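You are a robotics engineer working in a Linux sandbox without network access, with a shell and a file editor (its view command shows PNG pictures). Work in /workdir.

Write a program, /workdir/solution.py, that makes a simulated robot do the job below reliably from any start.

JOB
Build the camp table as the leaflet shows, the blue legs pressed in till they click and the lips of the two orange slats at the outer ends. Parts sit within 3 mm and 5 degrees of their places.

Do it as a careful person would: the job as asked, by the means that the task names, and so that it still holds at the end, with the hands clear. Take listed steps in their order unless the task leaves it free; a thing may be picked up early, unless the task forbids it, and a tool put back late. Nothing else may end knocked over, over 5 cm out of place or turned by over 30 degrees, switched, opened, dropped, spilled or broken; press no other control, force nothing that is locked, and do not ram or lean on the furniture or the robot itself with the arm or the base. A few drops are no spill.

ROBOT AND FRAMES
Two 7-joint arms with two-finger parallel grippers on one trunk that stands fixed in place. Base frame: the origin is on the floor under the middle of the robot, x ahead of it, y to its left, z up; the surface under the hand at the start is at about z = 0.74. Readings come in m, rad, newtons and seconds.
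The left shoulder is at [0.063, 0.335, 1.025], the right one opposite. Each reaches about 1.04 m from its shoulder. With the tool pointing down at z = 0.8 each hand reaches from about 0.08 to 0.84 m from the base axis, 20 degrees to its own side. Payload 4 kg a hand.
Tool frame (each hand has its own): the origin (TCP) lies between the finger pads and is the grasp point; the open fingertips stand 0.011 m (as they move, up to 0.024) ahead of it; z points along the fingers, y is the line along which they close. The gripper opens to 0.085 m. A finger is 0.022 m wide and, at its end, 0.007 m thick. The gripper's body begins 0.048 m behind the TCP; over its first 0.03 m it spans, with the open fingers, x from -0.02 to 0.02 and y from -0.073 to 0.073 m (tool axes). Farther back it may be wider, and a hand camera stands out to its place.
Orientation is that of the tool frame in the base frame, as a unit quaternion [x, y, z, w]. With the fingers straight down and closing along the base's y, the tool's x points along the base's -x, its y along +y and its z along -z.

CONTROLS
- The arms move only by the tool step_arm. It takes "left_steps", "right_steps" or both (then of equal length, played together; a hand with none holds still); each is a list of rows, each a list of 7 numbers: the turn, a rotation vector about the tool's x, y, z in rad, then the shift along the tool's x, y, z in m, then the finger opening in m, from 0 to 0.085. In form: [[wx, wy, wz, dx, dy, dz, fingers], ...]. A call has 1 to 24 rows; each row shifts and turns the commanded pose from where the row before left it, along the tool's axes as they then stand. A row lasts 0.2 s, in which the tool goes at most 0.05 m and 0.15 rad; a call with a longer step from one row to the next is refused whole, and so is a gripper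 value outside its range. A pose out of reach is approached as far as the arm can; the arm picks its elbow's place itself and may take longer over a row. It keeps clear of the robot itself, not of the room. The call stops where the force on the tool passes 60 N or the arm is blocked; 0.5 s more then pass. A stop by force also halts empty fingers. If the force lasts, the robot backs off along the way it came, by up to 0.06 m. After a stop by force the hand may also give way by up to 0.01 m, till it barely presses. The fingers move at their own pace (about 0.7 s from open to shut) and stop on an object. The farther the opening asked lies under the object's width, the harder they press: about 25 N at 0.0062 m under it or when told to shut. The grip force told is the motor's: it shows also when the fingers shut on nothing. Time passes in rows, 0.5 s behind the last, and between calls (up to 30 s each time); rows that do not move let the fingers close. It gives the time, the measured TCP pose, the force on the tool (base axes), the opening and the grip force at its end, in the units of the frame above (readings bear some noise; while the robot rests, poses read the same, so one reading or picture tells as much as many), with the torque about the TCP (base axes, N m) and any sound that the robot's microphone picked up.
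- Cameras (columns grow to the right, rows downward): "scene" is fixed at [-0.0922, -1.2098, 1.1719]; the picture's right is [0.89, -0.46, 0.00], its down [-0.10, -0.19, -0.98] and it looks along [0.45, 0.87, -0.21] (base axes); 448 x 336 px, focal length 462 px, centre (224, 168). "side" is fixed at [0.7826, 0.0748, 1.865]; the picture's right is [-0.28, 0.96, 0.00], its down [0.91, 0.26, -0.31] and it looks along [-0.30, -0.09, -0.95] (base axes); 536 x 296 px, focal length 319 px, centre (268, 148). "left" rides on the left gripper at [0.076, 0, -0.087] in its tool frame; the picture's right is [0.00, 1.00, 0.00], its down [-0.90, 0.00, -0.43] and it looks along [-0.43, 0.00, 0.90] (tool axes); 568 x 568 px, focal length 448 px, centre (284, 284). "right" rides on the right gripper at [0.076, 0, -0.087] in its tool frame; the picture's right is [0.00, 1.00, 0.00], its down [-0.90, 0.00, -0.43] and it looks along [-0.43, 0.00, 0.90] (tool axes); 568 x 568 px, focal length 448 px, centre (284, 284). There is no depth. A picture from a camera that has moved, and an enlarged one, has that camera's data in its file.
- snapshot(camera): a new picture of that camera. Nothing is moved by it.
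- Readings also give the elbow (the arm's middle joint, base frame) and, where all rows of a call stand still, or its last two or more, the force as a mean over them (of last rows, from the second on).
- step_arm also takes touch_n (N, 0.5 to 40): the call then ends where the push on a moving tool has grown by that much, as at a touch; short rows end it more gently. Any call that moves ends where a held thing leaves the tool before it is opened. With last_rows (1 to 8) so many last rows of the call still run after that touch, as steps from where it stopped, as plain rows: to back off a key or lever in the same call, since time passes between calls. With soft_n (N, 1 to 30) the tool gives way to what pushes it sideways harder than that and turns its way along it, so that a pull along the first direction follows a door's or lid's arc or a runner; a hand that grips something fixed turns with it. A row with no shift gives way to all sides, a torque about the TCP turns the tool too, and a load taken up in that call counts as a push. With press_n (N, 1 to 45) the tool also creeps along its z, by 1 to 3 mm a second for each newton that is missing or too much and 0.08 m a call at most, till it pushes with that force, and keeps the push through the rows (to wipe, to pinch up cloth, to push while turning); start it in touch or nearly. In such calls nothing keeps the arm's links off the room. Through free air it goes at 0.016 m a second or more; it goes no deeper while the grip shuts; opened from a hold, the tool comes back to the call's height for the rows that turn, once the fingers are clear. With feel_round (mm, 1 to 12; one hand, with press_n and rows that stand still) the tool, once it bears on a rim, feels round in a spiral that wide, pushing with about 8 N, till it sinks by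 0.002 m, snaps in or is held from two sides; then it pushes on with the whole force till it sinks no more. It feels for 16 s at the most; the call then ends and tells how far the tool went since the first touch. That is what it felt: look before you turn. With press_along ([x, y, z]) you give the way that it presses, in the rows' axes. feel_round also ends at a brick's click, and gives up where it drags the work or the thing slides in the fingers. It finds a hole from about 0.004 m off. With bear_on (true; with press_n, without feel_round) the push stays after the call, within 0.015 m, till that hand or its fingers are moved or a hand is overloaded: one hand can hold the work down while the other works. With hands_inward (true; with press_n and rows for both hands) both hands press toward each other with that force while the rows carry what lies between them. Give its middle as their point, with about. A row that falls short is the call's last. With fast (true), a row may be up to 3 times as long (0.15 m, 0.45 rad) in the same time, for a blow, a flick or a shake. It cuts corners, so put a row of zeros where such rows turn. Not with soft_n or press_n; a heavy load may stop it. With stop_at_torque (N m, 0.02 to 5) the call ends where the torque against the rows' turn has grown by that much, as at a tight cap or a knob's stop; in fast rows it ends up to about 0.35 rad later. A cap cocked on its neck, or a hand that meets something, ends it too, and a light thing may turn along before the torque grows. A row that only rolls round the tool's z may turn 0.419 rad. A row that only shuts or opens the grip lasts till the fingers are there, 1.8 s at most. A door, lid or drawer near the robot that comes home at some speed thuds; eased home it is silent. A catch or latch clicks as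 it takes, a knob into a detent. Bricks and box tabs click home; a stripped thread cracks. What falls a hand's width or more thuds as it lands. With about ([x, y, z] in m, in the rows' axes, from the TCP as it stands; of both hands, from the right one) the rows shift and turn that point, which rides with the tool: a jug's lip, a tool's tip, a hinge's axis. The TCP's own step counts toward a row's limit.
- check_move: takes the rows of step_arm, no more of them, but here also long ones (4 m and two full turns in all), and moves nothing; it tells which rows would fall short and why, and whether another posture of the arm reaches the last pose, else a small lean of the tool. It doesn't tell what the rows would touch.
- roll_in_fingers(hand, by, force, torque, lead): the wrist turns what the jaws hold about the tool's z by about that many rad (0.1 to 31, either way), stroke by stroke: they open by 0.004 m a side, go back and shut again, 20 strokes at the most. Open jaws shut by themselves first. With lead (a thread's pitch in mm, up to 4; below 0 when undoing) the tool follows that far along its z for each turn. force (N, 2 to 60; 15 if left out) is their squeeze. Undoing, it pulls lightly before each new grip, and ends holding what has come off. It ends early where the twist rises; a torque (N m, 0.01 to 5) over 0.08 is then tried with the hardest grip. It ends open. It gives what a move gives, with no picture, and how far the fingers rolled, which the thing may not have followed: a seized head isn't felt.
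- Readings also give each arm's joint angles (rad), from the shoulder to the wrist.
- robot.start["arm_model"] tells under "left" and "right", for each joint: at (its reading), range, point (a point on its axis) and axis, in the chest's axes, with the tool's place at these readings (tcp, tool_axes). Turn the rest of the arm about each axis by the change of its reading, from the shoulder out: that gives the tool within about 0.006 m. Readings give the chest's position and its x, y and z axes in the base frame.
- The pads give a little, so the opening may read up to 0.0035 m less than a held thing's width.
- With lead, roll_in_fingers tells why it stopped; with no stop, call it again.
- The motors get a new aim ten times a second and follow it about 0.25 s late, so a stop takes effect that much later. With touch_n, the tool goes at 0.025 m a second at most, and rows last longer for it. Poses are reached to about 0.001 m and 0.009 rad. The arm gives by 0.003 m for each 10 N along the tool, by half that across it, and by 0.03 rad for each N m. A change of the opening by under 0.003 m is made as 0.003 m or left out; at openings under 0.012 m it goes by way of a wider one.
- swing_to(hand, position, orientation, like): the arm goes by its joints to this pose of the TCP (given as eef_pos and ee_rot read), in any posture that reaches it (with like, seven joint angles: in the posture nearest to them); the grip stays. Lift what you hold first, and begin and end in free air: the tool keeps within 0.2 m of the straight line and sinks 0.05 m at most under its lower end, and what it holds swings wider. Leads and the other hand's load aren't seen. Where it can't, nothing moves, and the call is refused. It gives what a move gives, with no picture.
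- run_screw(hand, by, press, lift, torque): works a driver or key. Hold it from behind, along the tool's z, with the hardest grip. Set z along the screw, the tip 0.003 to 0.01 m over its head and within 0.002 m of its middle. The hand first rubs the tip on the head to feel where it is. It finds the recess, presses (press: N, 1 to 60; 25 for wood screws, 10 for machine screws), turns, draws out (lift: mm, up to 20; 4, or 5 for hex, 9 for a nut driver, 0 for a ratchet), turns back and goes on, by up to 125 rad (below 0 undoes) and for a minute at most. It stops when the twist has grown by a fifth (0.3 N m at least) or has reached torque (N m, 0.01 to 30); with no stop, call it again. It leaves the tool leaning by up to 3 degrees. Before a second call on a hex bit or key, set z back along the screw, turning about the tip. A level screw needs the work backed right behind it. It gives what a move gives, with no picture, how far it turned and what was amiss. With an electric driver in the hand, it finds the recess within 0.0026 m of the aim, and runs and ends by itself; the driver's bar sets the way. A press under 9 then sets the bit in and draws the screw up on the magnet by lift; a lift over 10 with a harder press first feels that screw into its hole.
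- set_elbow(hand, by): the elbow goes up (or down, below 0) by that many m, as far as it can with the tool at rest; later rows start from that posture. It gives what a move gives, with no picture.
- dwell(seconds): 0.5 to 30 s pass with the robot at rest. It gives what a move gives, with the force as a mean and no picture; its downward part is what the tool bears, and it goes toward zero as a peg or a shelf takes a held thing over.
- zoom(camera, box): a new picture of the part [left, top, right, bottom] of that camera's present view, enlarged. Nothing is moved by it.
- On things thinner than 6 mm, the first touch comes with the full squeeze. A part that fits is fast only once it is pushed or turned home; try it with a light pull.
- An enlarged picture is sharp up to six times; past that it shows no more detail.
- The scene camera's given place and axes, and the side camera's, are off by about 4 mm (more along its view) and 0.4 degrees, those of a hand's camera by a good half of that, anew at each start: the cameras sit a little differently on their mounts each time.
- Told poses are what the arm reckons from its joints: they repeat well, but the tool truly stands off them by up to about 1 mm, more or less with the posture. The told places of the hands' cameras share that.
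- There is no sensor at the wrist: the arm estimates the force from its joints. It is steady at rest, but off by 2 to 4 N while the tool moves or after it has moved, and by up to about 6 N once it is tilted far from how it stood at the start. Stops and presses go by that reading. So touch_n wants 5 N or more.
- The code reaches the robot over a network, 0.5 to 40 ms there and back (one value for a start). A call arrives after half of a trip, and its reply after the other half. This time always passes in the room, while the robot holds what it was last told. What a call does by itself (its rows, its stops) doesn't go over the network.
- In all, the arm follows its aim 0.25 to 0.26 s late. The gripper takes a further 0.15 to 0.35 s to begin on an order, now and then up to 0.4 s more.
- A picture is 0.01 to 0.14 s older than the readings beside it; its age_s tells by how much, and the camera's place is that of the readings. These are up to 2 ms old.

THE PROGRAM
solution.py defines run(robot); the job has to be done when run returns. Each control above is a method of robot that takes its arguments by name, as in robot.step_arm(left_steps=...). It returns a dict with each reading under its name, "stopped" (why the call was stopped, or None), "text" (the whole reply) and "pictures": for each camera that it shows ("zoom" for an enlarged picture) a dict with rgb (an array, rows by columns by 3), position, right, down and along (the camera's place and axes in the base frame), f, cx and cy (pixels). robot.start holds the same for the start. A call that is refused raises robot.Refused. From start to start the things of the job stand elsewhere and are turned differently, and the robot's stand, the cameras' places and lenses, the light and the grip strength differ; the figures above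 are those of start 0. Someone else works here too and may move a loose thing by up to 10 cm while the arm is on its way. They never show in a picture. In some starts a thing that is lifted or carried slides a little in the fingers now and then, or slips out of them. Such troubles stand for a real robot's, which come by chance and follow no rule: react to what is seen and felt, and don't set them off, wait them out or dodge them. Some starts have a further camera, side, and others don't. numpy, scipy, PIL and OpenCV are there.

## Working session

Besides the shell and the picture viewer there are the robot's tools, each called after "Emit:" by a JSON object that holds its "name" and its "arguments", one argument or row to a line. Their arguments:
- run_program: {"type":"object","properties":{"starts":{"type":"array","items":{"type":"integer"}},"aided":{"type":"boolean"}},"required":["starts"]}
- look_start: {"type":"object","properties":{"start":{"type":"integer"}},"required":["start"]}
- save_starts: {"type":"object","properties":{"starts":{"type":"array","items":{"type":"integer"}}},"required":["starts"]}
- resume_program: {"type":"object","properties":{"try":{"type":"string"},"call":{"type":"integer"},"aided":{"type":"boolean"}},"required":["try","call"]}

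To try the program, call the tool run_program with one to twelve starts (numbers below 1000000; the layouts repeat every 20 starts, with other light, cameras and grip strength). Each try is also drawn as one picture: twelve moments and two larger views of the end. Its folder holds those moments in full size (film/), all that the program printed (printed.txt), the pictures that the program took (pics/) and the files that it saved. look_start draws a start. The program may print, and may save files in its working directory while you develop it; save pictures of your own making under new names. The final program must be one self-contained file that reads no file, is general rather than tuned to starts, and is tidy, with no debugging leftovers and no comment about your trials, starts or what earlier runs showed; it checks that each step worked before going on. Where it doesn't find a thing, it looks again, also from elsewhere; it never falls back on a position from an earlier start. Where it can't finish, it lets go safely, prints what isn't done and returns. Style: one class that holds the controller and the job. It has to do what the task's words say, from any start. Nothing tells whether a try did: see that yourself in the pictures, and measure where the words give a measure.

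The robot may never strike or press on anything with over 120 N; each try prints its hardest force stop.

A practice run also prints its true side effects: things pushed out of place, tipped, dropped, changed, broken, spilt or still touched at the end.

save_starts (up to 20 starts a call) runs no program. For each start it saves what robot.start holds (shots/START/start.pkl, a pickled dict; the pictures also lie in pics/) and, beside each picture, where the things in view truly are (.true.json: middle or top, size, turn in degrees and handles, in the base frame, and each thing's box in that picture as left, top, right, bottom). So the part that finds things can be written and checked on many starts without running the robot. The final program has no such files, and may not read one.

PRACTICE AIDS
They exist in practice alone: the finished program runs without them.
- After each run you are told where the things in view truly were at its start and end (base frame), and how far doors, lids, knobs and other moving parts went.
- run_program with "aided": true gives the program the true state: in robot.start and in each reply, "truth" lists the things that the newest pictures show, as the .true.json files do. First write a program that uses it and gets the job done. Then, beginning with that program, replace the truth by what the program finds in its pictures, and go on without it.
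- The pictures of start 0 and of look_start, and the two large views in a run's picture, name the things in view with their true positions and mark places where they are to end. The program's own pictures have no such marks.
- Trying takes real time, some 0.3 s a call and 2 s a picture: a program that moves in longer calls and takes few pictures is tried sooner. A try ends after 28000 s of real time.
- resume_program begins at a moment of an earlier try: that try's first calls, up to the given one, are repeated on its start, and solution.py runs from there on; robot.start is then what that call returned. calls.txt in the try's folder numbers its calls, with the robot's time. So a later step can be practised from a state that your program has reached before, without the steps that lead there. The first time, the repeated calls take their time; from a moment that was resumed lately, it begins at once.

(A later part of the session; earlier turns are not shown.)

```bash
cd /workdir/tmp && python -c "
from ex import *
T=[]
for n in (167,172,207,212,218,300):
    T.append(cv2.resize(cv2.imread(f'../runs/046_start254/pics/{n}_right.png'),(426,426),interpolation=cv2.INTER_AREA))
cv2.imwrite('a.png',np.vstack([np.hstack(T[:3]),np.hstack(T[3:])]))
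"; cat ../src/b_vision.py
```

```text
# ---------------------------------------------------------------- pictures

def blurred(image, sigma):
    return cv2.GaussianBlur(image, (0, 0), sigma)


def camera_pose(picture):
    pose = shift(*picture["position"])
    axes = np.array([picture[k] for k in ("right", "down", "along")], float).T
    pose[:3, :3] = Rotation.from_matrix(axes).as_matrix()
    return pose


def ramp(values, low, high):
    return np.clip((values - low) / (high - low), 0, 1)


def find_edges(rgb):
    """The colour gradients, their noise floor, and the sharp edges as doubled angles."""
    smooth = blurred(rgb, 0.8)
    gx, gy = (cv2.Sobel(smooth, cv2.CV_32F, dx, 1 - dx, scale=1 / 8) for dx in (1, 0))
    cos, sin = (gx * gx - gy * gy).mean(axis=2), (2 * gx * gy).mean(axis=2)
    slope = np.hypot(cos, sin) ** 0.5
    floor = 1.5 * np.median(slope) + 0.012 * blurred(rgb.mean(axis=2), 3) + 0.05
    ridge = np.maximum(slope - blurred(slope, 2.5), 0)
    strength = ridge ** 2 / (ridge ** 2 + floor ** 2) / (slope ** 2 + 1e-6)
    return gx, gy, floor, np.dstack([cos * strength, sin * strength])


def tones(rgb):
    """The logarithms of red and green, and how warm and how greenish each pixel is."""
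    red, green, blue = np.moveaxis(np.log(blurred(np.float32(rgb), 1.0) + 4), 2, 0)
    return red, green, red - blue, green - (red + blue) / 2


def colour_cast(pictures):
    """A camera's excess of warmth and of green, going by the mat: the coolest green that abounds."""
    _, green, warmth, tint = tones(np.vstack([picture["rgb"] for picture in pictures]))
    mat = (tint > 0.045) & (tint < 0.18) & (green > np.log(70)) & (green < np.log(235))
    mat &= np.abs(warmth - np.percentile(np.where(mat, warmth, 9), 4)) < 0.12
    return (np.median(warmth[mat]) + 0.10, np.median(tint[mat]) - 0.10) if mat.any() else (0, 0)


def find_paints(rgb, cast):
    """How well each pixel suits each colour."""
    red, green, warmth, tint = tones(rgb)
    glare = ramp(red, np.log(239), np.log(256))
    warmth, tint = warmth - (1 - glare) * cast[0], tint - (1 - glare) * cast[1]
    warm, cold = ramp(warmth + 0.04 * glare, 0.08, 0.20), ramp(warmth, -0.15, -0.32)
    greenish = ramp(tint, 0.025, 0.065)
    orange = ramp(tint / np.maximum(warmth, 0.1), 0.14, 0.05)
    white = 0.7 * ramp(green, np.log(230), np.log(250)) * glare
    return {"plain": (1 - warm) * (1 - greenish), "mat": (1 - warm) * greenish * (1 - glare),
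            "blue": cold, "warm": np.maximum(warm, white), "orange": np.maximum(warm * orange, white),
            "bamboo": np.maximum(warm * (1 - orange), white)}


def packed(image):
    """The image in fixed point, to save memory; sample() reads it."""
    return np.round(np.atleast_3d(image) * np.float32(256)).astype(np.int16)


def sample(image, pixels):
    """Bilinear values of a packed image at a two-dimensional array of pixels."""
    values = cv2.remap(image, pixels.astype(np.float32), None, cv2.INTER_LINEAR)
    return values * np.float32(1 / 256)


def make_view(picture, pose, cover=(), cast=(0, 0)):
    """Prepares a picture taken from the camera pose; cover is what rides in front of it."""
    rgb = np.asarray(picture["rgb"], np.float32)
    gx, gy, floor, edges = map(packed, find_edges(rgb))
    return SimpleNamespace(
        rgb=rgb.astype(np.uint8), pose=pose, eye=pose[:3, 3], f=picture["f"], cover=list(cover),
        centre=np.array([picture["cx"], picture["cy"]]) - 0.5, size=np.array(rgb.shape[1::-1]),
        gradients=(gx, gy), floor=floor, edges={0: edges},
        paints={name: packed(paint) for name, paint in find_paints(rgb, cast).items()})


def edge_field(view, sigma):
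    """Edge strength times the doubled edge angle's cosine and sine, spread by sigma."""
    if sigma not in view.edges:
        view.edges[sigma] = packed(blurred(view.edges[0] * np.float32(max(1.0, 0.85 * sigma) / 256), sigma))
    return view.edges[sigma]


def project(view, points):
    local = (points - view.eye) @ view.pose[:3, :3]
    depth = np.maximum(local[..., 2], 1e-3)
    return local[..., :2] / depth[..., None] * view.f + view.centre, depth


def inside(view, pixels, margin=3):
    return ((pixels >= margin) & (pixels < view.size - 1 - margin)).all(axis=-1)


def edge_points(thing, eye):
    """Points and tangents of a body's edges, with the outlines of its round solids."""
    shape = thing.shape
    samples = [(shape.points, shape.tangents)]
    seen_from = apply(inverse(thing.pose), eye)
    for (x, z0, r0), (_, z1, r1) in shape.cones:
        dx, dy = seen_from[0] - x, seen_from[1]
        ratio = (r0 + (r1 - r0) * (seen_from[2] - z0) / (z1 - z0)) / (np.hypot(dx, dy) + 1e-9)
        for side in (-1, 1) if abs(ratio) < 1 else ():
            a = np.arctan2(dy, dx) + side * np.arccos(ratio)
            ends = [np.array([x + r * np.cos(a), r * np.sin(a), z]) for z, r in ((z0, r0), (z1, r1))]
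            samples.append(line_points(*ends))
    return (apply(thing.pose, np.vstack([p for p, _ in samples])),
            np.vstack([t for _, t in samples]) @ thing.pose[:3, :3].T)


def in_sight(view, points, blockers):
    pixels = project(view, points)[0]
    seen = inside(view, pixels)
    for blocker in blockers:
        corners = project(view, apply(blocker.pose, blocker.shape.corners))[0]
        behind = seen & ((pixels > corners.min(axis=0)) & (pixels < corners.max(axis=0))).all(axis=1)
        if behind.any():
            seen[behind] = ~hidden(points[behind], view.eye, solids_of(blocker))
    return seen


def trace_of(view, points, frame):
    """The points' pixels, and how these move with the points and with the frame."""
    pixels, depth = project(view, points)
    axes = view.pose[:3, :3].T
    lens = (view.f * axes[None, :2] - (pixels - view.centre)[:, :, None] * axes[2]) / depth[:, None, None]
    lever = points - frame[:3, 3]
    motion = np.stack([np.broadcast_to(a, lever.shape) for a in frame[:3, :3].T]
                      + [np.cross(a, lever) for a in frame[:3, :3].T], axis=2)
    return SimpleNamespace(view=view, pixels=pixels, lens=lens, motion=lens @ motion)


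def outline(view, bodies, others, frame):
    """The trace of the bodies' visible edges, with their normals in the picture."""
    points, tangents = map(np.vstack, zip(*(edge_points(b, view.eye) for b in bodies)))
    seen = in_sight(view, points, [*bodies, *others, *view.cover])
    seen &= np.linalg.norm(np.cross(unit(points - view.eye), tangents), axis=1) > 0.25
    trace = trace_of(view, points[seen], frame)
    trace.normals = unit(np.einsum("nij,nj->ni", trace.lens, tangents[seen]))[:, ::-1] * (1, -1)
    return trace


def blue_trace(view, leg, others, frame):
    """A trace across the ends and sides of a leg's blue body; its signs tell where it should be blue."""
    marks = np.array([(7, 0, z) for z in np.r_[-22.5:23:3, 60.5:82:3]]
                     + [(0, y, z) for y in (-10, -4.5, 4.5, 10) for z in range(7, 70, 12)])
    facing = unit(apply(inverse(leg.pose), view.eye) * (1, 1, 0))
    points = apply(leg.pose, marks * MM @ [facing, np.cross(UP, facing), UP])
    trace = trace_of(view, points, frame)
    blue = (np.abs(marks[:, 1:] - (0, 37)) < (7, 37)).all(axis=1)
    trace.signs = np.where(blue, 1, -1) * in_sight(view, points, [*others, *view.cover])
    return trace


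def trial_pixels(trace, deltas):
    return trace.pixels + (deltas @ trace.motion.reshape(-1, 6).T).reshape(len(deltas), -1, 2)


def edge_agreement(trace, deltas, sigma):
    """Summed edge strength under an outline, for each trial motion."""
    field = sample(edge_field(trace.view, sigma), trial_pixels(trace, deltas))
    nx, ny = trace.normals.T.astype(np.float32)
    return np.clip(field[..., 0] * (nx * nx - ny * ny) + field[..., 1] * (2 * nx * ny), 0, 1).sum(axis=1)


def edge_offsets(trace, reach):
    """How far along each normal the nearest clear edge lies, and how clear it is."""
    steps = np.arange(-reach - 0.5, reach + 0.6, 0.5)
    pixels = trace.pixels[:, None] + steps[:, None] * trace.normals[:, None]
    gx, gy = (sample(gradient, pixels) for gradient in trace.view.gradients)
    nx, ny = (n[:, None, None] for n in trace.normals.T)
    across = np.sqrt(((gx * nx + gy * ny) ** 2).mean(axis=2))
    along = np.sqrt(((gx * ny - gy * nx) ** 2).mean(axis=2))
    floor = 1.5 * sample(trace.view.floor, trace.pixels[:, None])
    middle, before, after = across[:, 1:-1], across[:, :-2], across[:, 2:]
    clear = np.maximum(middle - along[:, 1:-1], 0) ** 2
    clear = clear / (clear + floor ** 2) * ((middle >= before) & (middle > after))
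    offset = steps[1:-1] + 0.25 * (after - before) / np.maximum(2 * middle - before - after, 1e-6)
    best = np.argmax(clear * np.exp(-0.5 * (steps[1:-1] / reach) ** 2), axis=1)
    rows = np.arange(len(best))
    return np.clip(offset[rows, best], -reach, reach), clear[rows, best]


def fit(bodies, views, spread, frame, others=(), bare_leg=False):
    """Finds the rigid motion that lays the bodies' edges on those in the views.

    spread gives the doubt about shift (mm) and turn (degrees) along the frame's
    axes. A bare leg is also held to its blue colour. The result has the motion,
    the share of edge points that found an edge, their number, and that share
    among the edges that run across the frame's x.
    """
    spread = np.maximum(spread, 1e-3) * np.repeat([MM, DEG], 3)
    prior = np.diag(spread ** -2.0)
    random = np.random.default_rng(0)

    def motion(delta):
        return frame @ nudge(delta) @ inverse(frame)

    def traces(delta):
        placed = [body(b.shape, motion(delta) @ b.pose) for b in bodies]
        found = [outline(v, placed, others, frame @ shift(*delta[:3])) for v in views]
        return [t for t in found if len(t.pixels) >= 8]

    def across(found):
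        return np.vstack([np.einsum("ni,nij->nj", t.normals, t.motion) for t in found])

    best, elite = np.zeros(6), np.zeros((1, 6))
    found = traces(best)
    if not found:
        return SimpleNamespace(motion=np.eye(4), share=0.0, count=0, cross_share=0.0)
    blues = [blue_trace(view, bodies[0], others, frame) for view in views if bare_leg]
    doubt = np.sqrt(np.mean((across(found) * spread) ** 2) * 6)
    levels = [s for s in (6, 4, 2.5, 1.5) if s < 0.45 * doubt] + [1.0, 0.7]
    for index, sigma in enumerate(levels):
        slopes = across(found)
        scatter = np.linalg.inv(prior * 2 + slopes.T @ slopes / len(slopes) / (0.7 * sigma) ** 2)
        for repeat in range(2):
            if index == repeat == 0:
                trials = random.normal(size=(1500, 6)) * spread
            else:
                trials = (elite[random.integers(len(elite), size=300)]
                          + random.normal(size=(300, 6)) @ np.linalg.cholesky(scatter).T)
            trials = np.vstack([elite, trials])
            score = sum(edge_agreement(t, trials - best, sigma) for t in found) / len(slopes)
            score += 0.04 / len(views) * sum(sample(t.view.paints["blue"], trial_pixels(t, trials)) @ t.signs
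                                             for t in blues)
            score -= 0.002 * ((trials / spread) ** 2).sum(axis=1)
            elite = trials[np.argsort(-score)[:max(6, 24 - 6 * index)]]
        best = elite[0]
        found = traces(best) or found
    for reach in (2.5, 2.0, 1.5):
        slopes = across(found)
        offset, clear = map(np.concatenate, zip(*(edge_offsets(t, reach) for t in found)))
        step = np.zeros(6)
        for _ in range(4):
            weight = 0.5 * clear / (1 + ((offset - slopes @ step) / 0.7) ** 2)
            step = np.linalg.solve(prior + (slopes.T * weight) @ slopes,
                                   (slopes.T * weight) @ offset - prior @ best)
        hits = clear * np.exp(-0.5 * (offset - slopes @ step) ** 2)
        best = best + step
        found = traces(best) or found
    return SimpleNamespace(motion=motion(best), share=hits.mean(), count=len(hits),
                           cross_share=np.average(hits, weights=slopes[:, 0] ** 2 + 1e-9))


def paint_share(part, views, others=(), paint=None):
    """The share of a part's visible surface that shows its colour, or that paint."""
    skin = part.shape.skin[:len(part.shape.paint):2]
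    within = skin * (0.97, 0.7, 0.8)
    if part.kind == "leg":
        skin = skin[(skin[:, 2] > 0.025) & (skin[:, 2] < 0.07)]
        within, others = skin * (0.4, 0.4, 1), [*others, body(LEG_TOP, part.pose)]
    skin, within, values = apply(part.pose, skin), apply(part.pose, within), []
    for view in views:
        seen = in_sight(view, skin, [part]) & in_sight(view, within, [*others, *view.cover])
        if seen.any():
            pixels = project(view, within[seen])[0]
            values.append(sample(view.paints[paint or part.shape.paint[0]], pixels[:, None]).ravel())
    return float(np.concatenate(values).mean()) if values else 0.0


# ---------------------------------------------------------------- searching

CELL = 3 * MM
CLEARLY_SEEN, FAINTLY_SEEN = 70, 20     # weights of evidence for a part


def uncovered(view, blockers):
    """A mask of the pixels that neither the fingers nor the blockers take up."""
    mask = np.ones(view.size[::-1], np.uint8)
    for thing in [*view.cover, *blockers]:
        for corners in thing.shape.solids:
            pixels, depth = project(view, apply(thing.pose, corners))
            if depth.min() > 0.01:
                cv2.fillConvexPoly(mask, cv2.convexHull(np.round(pixels).astype(np.int32)), 0)
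    return cv2.erode(mask, np.ones((5, 5), np.uint8))


def make_chart(views, area, height, blockers=()):
    """Paints and edges of all views, laid on the level plane at that height.

    area is (x0, x1, y0, y1); rows run along y and columns along x.
    """
    size = [int((high - low) / CELL) for low, high in (area[:2], area[2:])]
    x, y = np.meshgrid(*(low + (np.arange(2 * n) - 0.5) * CELL / 2 for low, n in zip(area[::2], size)))
    total, layers = 1e-3, {}
    for view in views:
        pixels = project(view, np.dstack([x, y, np.full_like(x, height)]))[0].astype(np.float32)
        weight = sample(packed(uncovered(view, blockers)), pixels) * inside(view, pixels)
        rgb = cv2.remap(np.float32(view.rgb), pixels, None, cv2.INTER_LINEAR, borderMode=cv2.BORDER_REFLECT)
        cos, sin = np.moveaxis(find_edges(rgb)[3], 2, 0)
        values = {name: sample(view.paints[name], pixels) for name in ("plain", "mat", "warm")}
        for name, value in {**values, "cos": cos, "sin": sin}.items():
            layers[name] = layers.get(name, 0) + value * weight
        total = total + weight
    layers = {name: cv2.resize((layer / total).astype(np.float32), size, interpolation=cv2.INTER_AREA)
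              for name, layer in layers.items()}
    return SimpleNamespace(layers=layers, origin=np.array(area[::2]))


def stencil(boxes, rings=(), around=8, contrast=1.0):
    """Sample points (mm) of a plan view: weights for the paint, and edges with directions."""
    boxes = np.array(boxes, float)
    low, high = boxes[:, ::2].min(axis=0) - around, boxes[:, 1::2].max(axis=0) + around
    grid = np.stack(np.meshgrid(*map(np.arange, low, high + 1, (2, 2))), axis=2).reshape(-1, 2)
    outside = np.maximum(boxes[:, ::2] - grid[:, None], grid[:, None] - boxes[:, 1::2]).max(axis=2).min(axis=1)
    within, beside = outside < -1, (outside > 2) & (outside <= around)
    samples = [ring_points((x, 0, radius), 24) for x, radius in rings]
    for x0, x1, y0, y1 in boxes:
        corners = np.array([(x0, y0, 0), (x1, y0, 0), (x1, y1, 0), (x0, y1, 0)])
        samples += [line_points(corners[i - 1], corners[i], 1.0, 60) for i in range(4)]
    tangents = np.vstack([t for _, t in samples])
    return SimpleNamespace(
        area=grid * MM, weights=within / within.sum() - contrast * beside / beside.sum(),
        edge=np.vstack([p for p, _ in samples])[:, :2] * MM,
        normals=np.arctan2(tangents[:, 0], -tangents[:, 1]))


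SLAT_STENCIL = stencil([(-95, 95, -19, 19)], [(-70, 4.6), (70, 4.6)], contrast=0.3)
STENCILS = {
    "spine": (stencil([(-114, -25, -9, 9), (-25, 25, -19, 19), (25, 114, -9, 9)]), "plain"),
    "skid": (stencil([(-82, 82, -10, 10)], [(-70, 8.5), (70, 8.5)], around=12), "plain"),
    "rail": (stencil([(-146, 146, -9, 9)], around=12), "plain"),
    "bamboo": (SLAT_STENCIL, "warm"), "orange": (SLAT_STENCIL, "warm"),
    "slat on edge": (stencil([(-95, 95, -6, 6)], around=20, contrast=0.3), "warm"),
    "mat": (stencil([(-165, 165, -440, 440)], around=20), "mat"),
    "leaflet": (stencil([(0, 30, -210, 210)], around=14, contrast=1.5), "plain")}


def splat(points, weights, yaw):
    half = int(np.linalg.norm(points, axis=1).max() / CELL) + 1
    cells = np.round(points @ turn("z", yaw)[:2, :2].T / CELL).astype(int) + half
    kernel = np.zeros((2 * half + 1, 2 * half + 1), np.float32)
    np.add.at(kernel, (cells[:, 1], cells[:, 0]), weights)
    return kernel


def peaks(score, count, least):
    rows, columns = np.nonzero((score == ndimage.maximum_filter(score, 9)) & (score > least))
    order = np.argsort(-score[rows, columns])[:count]
    return zip(rows[order], columns[order])


def match(chart, kind, count, yaws=np.arange(-90, 90, 3) * DEG):
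    """The likeliest (x, y, yaw) of a lying thing of that kind."""
    shape, paint = STENCILS[kind]
    layers = [chart.layers[paint]] + [blurred(chart.layers[k], 0.7) for k in ("cos", "sin")]
    scores = []
    for yaw in yaws:
        doubled = 2 * (shape.normals + yaw)
        kernels = [splat(shape.area, shape.weights, yaw)]
        kernels += [splat(shape.edge, 4 * f(doubled) / len(doubled), yaw) for f in (np.cos, np.sin)]
        scores.append(sum(cv2.filter2D(layer, -1, kernel, borderType=cv2.BORDER_CONSTANT)
                          for layer, kernel in zip(layers, kernels)))
    best, score = np.argmax(scores, axis=0), np.max(scores, axis=0)
    return [(*(chart.origin + CELL * np.array([column, row])), yaws[best[row, column]])
            for row, column in peaks(score, count, 0.5)]


def match_standing(views, area, foot, blockers, count):
    """The likeliest (x, y) of upright legs whose feet are at that height."""
    x, y = np.meshgrid(np.arange(*area[:2], CELL), np.arange(*area[2:], CELL))
    total, votes = 0.0, 0.5
    for view in views:
        mask = uncovered(view, blockers)
        for height in np.arange(0.03, 0.095, 0.01):
            pixels = project(view, np.dstack([x, y, np.full_like(x, foot + height)]))[0]
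            shown = view.paints["plain"] // 2 + view.paints["blue"] * (height < 0.074)
            total = total + sample(shown * mask[..., None], pixels)
            votes = votes + sample(packed(mask), pixels)
    score = blurred(total / votes, 1.0)
    return [(x[cell], y[cell]) for cell in peaks(score, count, 0.45)]


def match_fallen(views, area, floor, known, count):
    """The likeliest middles and directions of the blue bodies of legs that lie or lean anywhere."""
    maps = [(view.paints["blue"][..., 0] / np.float32(256) - 0.3) * uncovered(view, known) for view in views]
    maps = [packed(blurred(blue, 2.5)) for blue in maps]
    marks = np.array([*itertools.product(range(-33, 34, 11), (-11, -3.5, 3.5, 11)), (-48, 0), (48, 0)])
    signs = np.where((np.abs(marks) < (37, 7)).all(axis=1), 1, -0.7)

    def fitness(view, blue):
        across = np.cross(trials[:, 3:], unit(trials[:, :3] - view.eye))
        points = trials[:, None, :3] + marks * MM @ np.stack([trials[:, 3:], unit(across)], axis=1)
        return np.linalg.norm(across, axis=1) * (sample(blue, project(view, points)[0]) @ signs)

    x, y = np.meshgrid(np.arange(*area[:2], CELL), np.arange(*area[2:], CELL))
    heights = np.arange(0.0, 0.15, 0.01)
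    volume = np.array([(1 - z) * sum(sample(blue, project(view, np.dstack([x, y, np.full_like(x, floor + z)]))[0])
                                     for view, blue in zip(views, maps)) for z in heights])
    random, found = np.random.default_rng(0), []
    for cell in peaks(volume.max(axis=0), count, 0.4):
        elite = np.array([[x[cell], y[cell], floor + heights[np.argmax(volume[:, *cell])], 0, 0, 0]])
        for scatter in (1, 0.6, 0.4, 0.25, 0.15, 0.1, 0.05):
            trials = elite[random.integers(len(elite), size=1500)]
            trials += scatter * random.normal(size=trials.shape) * np.repeat([0.015, 0.7], 3)
            trials[:, 3:] = unit(trials[:, 3:])
            low = trials[:, 2] - 0.037 * np.abs(trials[:, 5]) - floor
            score = sum(map(fitness, views, maps)) - 10 * low + 1000 * np.minimum(low + 0.01, 0)
            elite = trials[np.argsort(-score)[:int(5 + 40 * scatter)]]
        if all(np.linalg.norm(elite[0, :3] - middle) > 0.01 for middle, _ in found):
            found.append((elite[0, :3], elite[0, 3:]))
    return found


def overlap(part, other):
    """The share of a part's core that lies in or close to another part."""
    core = part.shape.skin * ((0.5, 0.5, 1) if part.kind == "leg" else (1, 0.7, 0.3))
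    return np.mean(gaps(apply(part.pose, core), solids_of(other)) < 2 * MM)


def distance_map(free):
    return cv2.distanceTransform(free.astype(np.uint8), cv2.DIST_L2, 5) * CELL
```

View /workdir/tmp/a.png

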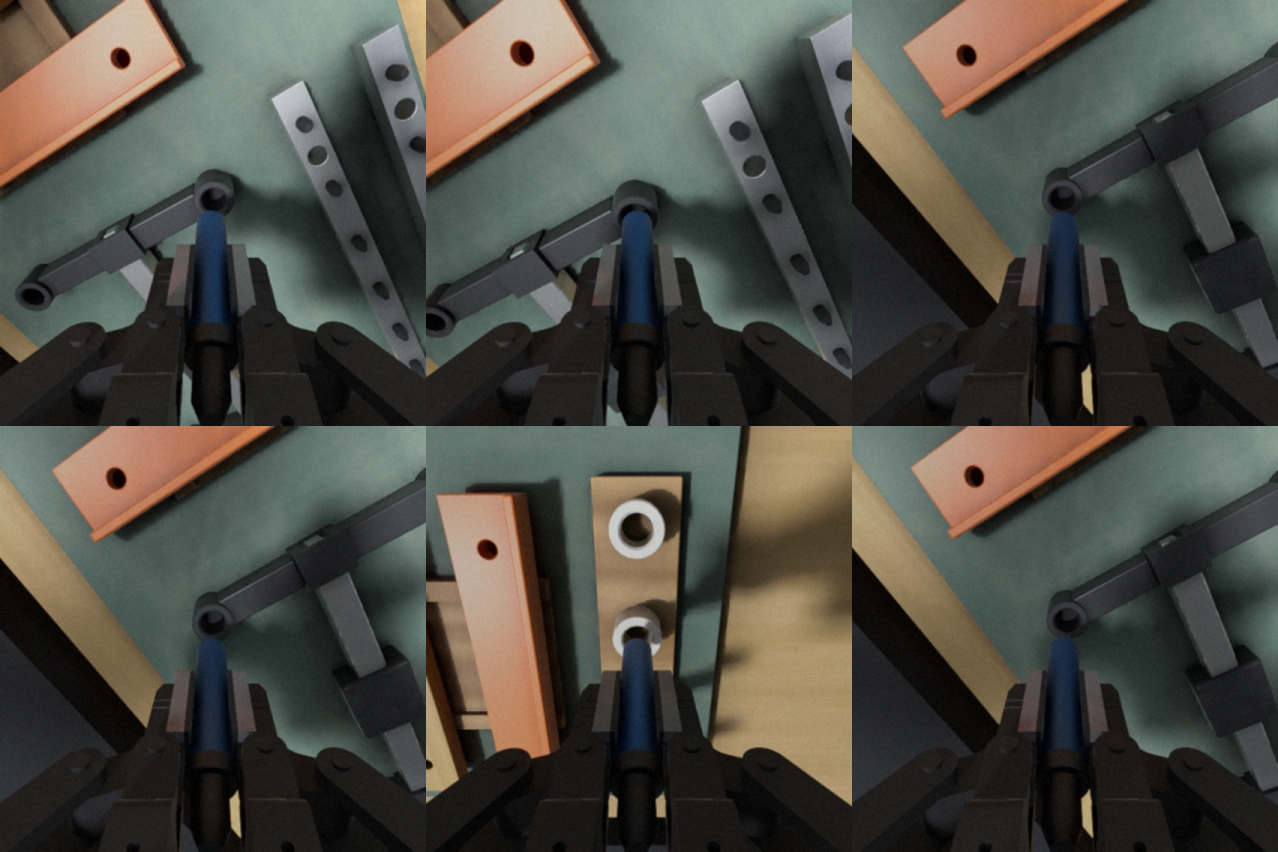

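```bash
cd /workdir && sed -n 140,420p src/a_geometry.py
```

```text
            np.c_[-np.sin(a), np.cos(a), zero])


def line_points(a, b, spacing=1.5 * MM, most=40):
    count = int(np.clip(np.linalg.norm(b - a) / spacing, 3, most))
    along = (np.arange(count)[:, None] + 0.5) / count
    return a + along * (b - a), np.tile(unit(b - a), (count, 1))


def skin_points(surface, spacing):
    """Points spread over a convex hull's triangles."""
    points = []
    for a, b, c in surface.points[surface.simplices]:
        n = int(max(np.linalg.norm(d) for d in (a - b, b - c, c - a)) / spacing) + 1
        points += [(i * a + j * b + (n - i - j) * c) / n
                   for i in range(n + 1) for j in range(n + 1 - i)]
    points = np.array(points)
    return points[np.unique(np.round(points / (0.6 * spacing)), axis=0, return_index=True)[1]]


def make_shape(solids, rims=(), lines=(), spacing=5 * MM):
    """Joins convex solids, the rims of round holes and further lines into a model."""
    hulls = [ConvexHull(s.corners) for s in solids]
    rings = [r for s in solids for r in s.rings] + [np.array(r) * MM for r in rims]
    edges = [e for s in solids for e in s.edges] + [np.array(e) * MM for e in lines]
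    samples = [line_points(a, b) for a, b in edges]
    samples += [ring_points(r, int(np.clip(r[2] / (0.25 * MM), 10, 32))) for r in rings]
    samples = samples or [(np.zeros((0, 3)), np.zeros((0, 3)))]
    skins = [skin_points(h, spacing) for h in hulls]
    corners = np.vstack([s.corners for s in solids])
    return SimpleNamespace(
        planes=[np.unique(np.round(h.equations, 6), axis=0) for h in hulls],
        points=np.vstack([p for p, _ in samples]), tangents=np.vstack([t for _, t in samples]),
        cones=[c for s in solids for c in s.cones], corners=corners,
        solids=[s.corners for s in solids],
        skin=np.vstack(skins + [corners]), radius=np.linalg.norm(corners, axis=1).max(),
        paint=np.concatenate([[s.paint] * len(k) for s, k in zip(solids, skins)]))


def spine_shape():
    solids = [block(24.6, 21.6, 11.6)]
    for side in (-1, 1):
        solids += [block((side * 24.6, side * 94), 8.8, 8.8),
                   block((side * 94, side * 114.5), 6, 6)]
    return make_shape(solids)


def skid_shape():
    solids, rims, mouth = [block(14, 11, 12)], [], []
    for side in (-1, 1):
        solids += [block((side * 14, side * 62), 8.8, (-11.8, 9.8)),
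                   post(side * 70, (-12, 12), (12, 12))]
        rims.append((side * 70, 12, 8.5))
        square = [(x, side * 11, z) for x, z in ((-7.5, -7.5), (7.5, -7.5), (7.5, 7.5), (-7.5, 7.5))]
        mouth += [(square[i - 1], square[i]) for i in range(4)]
    return make_shape(solids, rims, mouth)


def leg_shape():
    return make_shape([post(0, (0, 74), (7, 7), "blue"), post(0, (74, 80), (7.5, 7.5)),
                       post(0, (80, 92), (5, 5)), post(0, (92, 97), (5, 2.8))])


def rail_shape():
    solids = [block(146, 9, 9)]
    for x in range(-126, 127, 42):
        solids += [post(x, (9, 16.5), (4.1, 4.1)), post(x, (16.5, 21), (4.1, 2.2))]
    return make_shape(solids, [(x, z, 5.4) for x in (-105, 105) for z in (-9, 9)])


def slat_shape(lip):
    solids = [block(95, 19, 6, "warm")] + [block(95, (14, 19), (6, 15), "warm")] * lip
    return make_shape(solids, [(x, z, 4.6) for x in (-70, 70) for z in (-6, 6)])


def fingertip(opening):
    """How far the fingertips stand ahead of the TCP."""
    return np.sqrt(0.05715 ** 2 - (opening / 2 - 0.0049) ** 2) - 0.0327


def pads(opening_mm):
    """The two pads with their rounded ends, and those of their edges that show well."""
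    h, t = opening_mm / 2, fingertip(opening_mm * MM) / MM
    w, r, rear, end = 10.9, 4.9, t - 37.5, t - 0.2
    corner = [(w - r + r * np.cos(a), end - r + r * np.sin(a)) for a in (0, 0.6, 1.1, np.pi / 2)]
    section = [(side * x, z) for side in (-1, 1) for x, z in [(w, rear)] + corner]
    solids, lines = [], []
    for side in (-1, 1):
        face, rubber, back = side * h, side * (h + 1.5), side * (h + 6.6)
        solids.append(hull([(x, y, z) for x, z in section for y in (face, back)]))
        lines += [((x, y, rear), (x, y, end - r))
                  for x, y in ((-w, face), (w, face), (w, rubber), (w, back))]
        lines += [((r - w, face, end), (w - r, face, end)), ((-w, face, rear), (w, face, rear))]
        lines += [((x, face, z), (x, back, z)) for x, z in ((w, rear), corner[1])]
    return solids, lines


def fingers(opening_mm):
    h, t = opening_mm / 2, fingertip(opening_mm * MM) / MM
    sections = [(11, [(h + 6, t - 4), (h + 13.2, t - 7), (h + 13.2, t - 24), (h + 6, t - 24)]),
                (11, [(h + 6, t - 24), (h + 13.2, t - 24), (h + 20, t - 40), (h + 6, t - 40)]),
                (14, [(h, t - 37), (h + 19, t - 32), (h + 30, t - 47), (h + 2, t - 66)]),
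                (20, [(h + 1, t - 52), (h + 26, t - 42), (62 + h / 4, -70), (62 + h / 4, -97),
                      (min(h + 1, 20), -97)])]
    return pads(opening_mm)[0] + [
        hull([(x, side * y, z) for x in (-half_width, half_width) for y, z in section])
        for side in (-1, 1) for half_width, section in sections]


def pads_shape(opening_mm):
    solids, lines = pads(opening_mm)
    return make_shape(solids, lines=lines)


@lru_cache(maxsize=None)
def fingers_shape(opening_mm):
    return make_shape(fingers(opening_mm), spacing=50 * MM)


@lru_cache(maxsize=None)
def hand_shape(opening_mm):
    """The gripper with its camera and wrist, in the tool's frame."""
    return make_shape(fingers(opening_mm) + [
        block(20, 40, (-100, -48)), block((-55, 40), 38, (-125, -85)),
        block((40, 98), 14, (-122, -85)), block((-40, 78), 46, (-180, -125)),
        block(44, 44, (-310, -180))], spacing=7 * MM)


SHAPES = {"spine": spine_shape(), "skid": skid_shape(), "leg": leg_shape(), "rail": rail_shape(),
          "bamboo": slat_shape(lip=False), "orange": slat_shape(lip=True)}
LEG_TOP = make_shape([post(0, (72, 97), (9, 7))], spacing=40 * MM)
MOUTHS = make_shape([hull(block(82, 12, 12).corners / MM)], [(-70, 12, 8.5), (70, 12, 8.5)], spacing=40 * MM)
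LEAFLET = make_shape(
    [hull([(x, y, z) for y in (-210, 210) for x, z in ((0, 4), (150, 266), (192, 0))],
          [(0, 1), (3, 4), (0, 3), (1, 4)])], spacing=40 * MM)
MAT = make_shape([block(165, 440, (-MAT_THICKNESS / MM, 0))], spacing=1)
RACK = make_shape([block(53, 24, (0, 8))], spacing=40 * MM)
CUP = make_shape([block(28, 22, (0, 10)), post(0, (10, 28), (12, 12))], spacing=40 * MM)
SITE = make_shape([block(148, 82, (-12, 125))], spacing=20 * MM)


def body(shape, pose):
    return SimpleNamespace(shape=shape, pose=pose)


def new_part(kind, pose):
    return SimpleNamespace(kind=kind, shape=SHAPES[kind], pose=pose, pressed=False)


def skin_of(thing):
    return apply(thing.pose, thing.shape.skin)


def stands(part):
    return part.kind == "leg" and part.pose[2, 2] > 0.8


def among(thing, things):
    return any(thing is other for other in things)


def solids_of(thing):
    """The planes of a body's convex solids, and where each solid's planes begin."""
    groups = thing.shape.planes
    return np.vstack(groups) @ inverse(thing.pose), np.cumsum([0] + [len(g) for g in groups[:-1]])


def gaps(points, solids):
    """Lower bounds of the points' distances from the solids."""
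    planes, starts = solids
    depth = points @ planes[:, :3].T + planes[:, 3]
    return np.maximum.reduceat(depth, starts, axis=1).min(axis=1)


def clearance(points, things, beyond=0.04):
    """How far the points stay from the things, told up to a limit."""
    least = beyond
    for thing in things:
        near, corners = points, apply(thing.pose, thing.shape.corners)
        for axis in (2, 1, 0):
            along, span = near[:, axis], corners[:, axis]
            near = near[(along > span.min() - least) & (along < span.max() + least)]
        if len(near):
            least = min(least, gaps(near, solids_of(thing)).min())
        if least <= 0:
            break
    return least


def hidden(points, eye, solids):
    """Which points the solids hide from the eye."""
    planes, starts = solids
    here = points @ planes[:, :3].T + planes[:, 3] + 0.3 * MM
    there = planes[:, :3] @ eye + planes[:, 3] + 0.3 * MM
    cross = here / (here - there + 1e-12)
    enter = np.where(here > 0, np.where(there > 0, 2.0, cross), 0.0)
    leave = np.where((here <= 0) & (there > 0), cross, 1.0)
    return (np.maximum.reduceat(enter, starts, axis=1)
            < np.minimum.reduceat(leave, starts, axis=1)).any(axis=1)
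```

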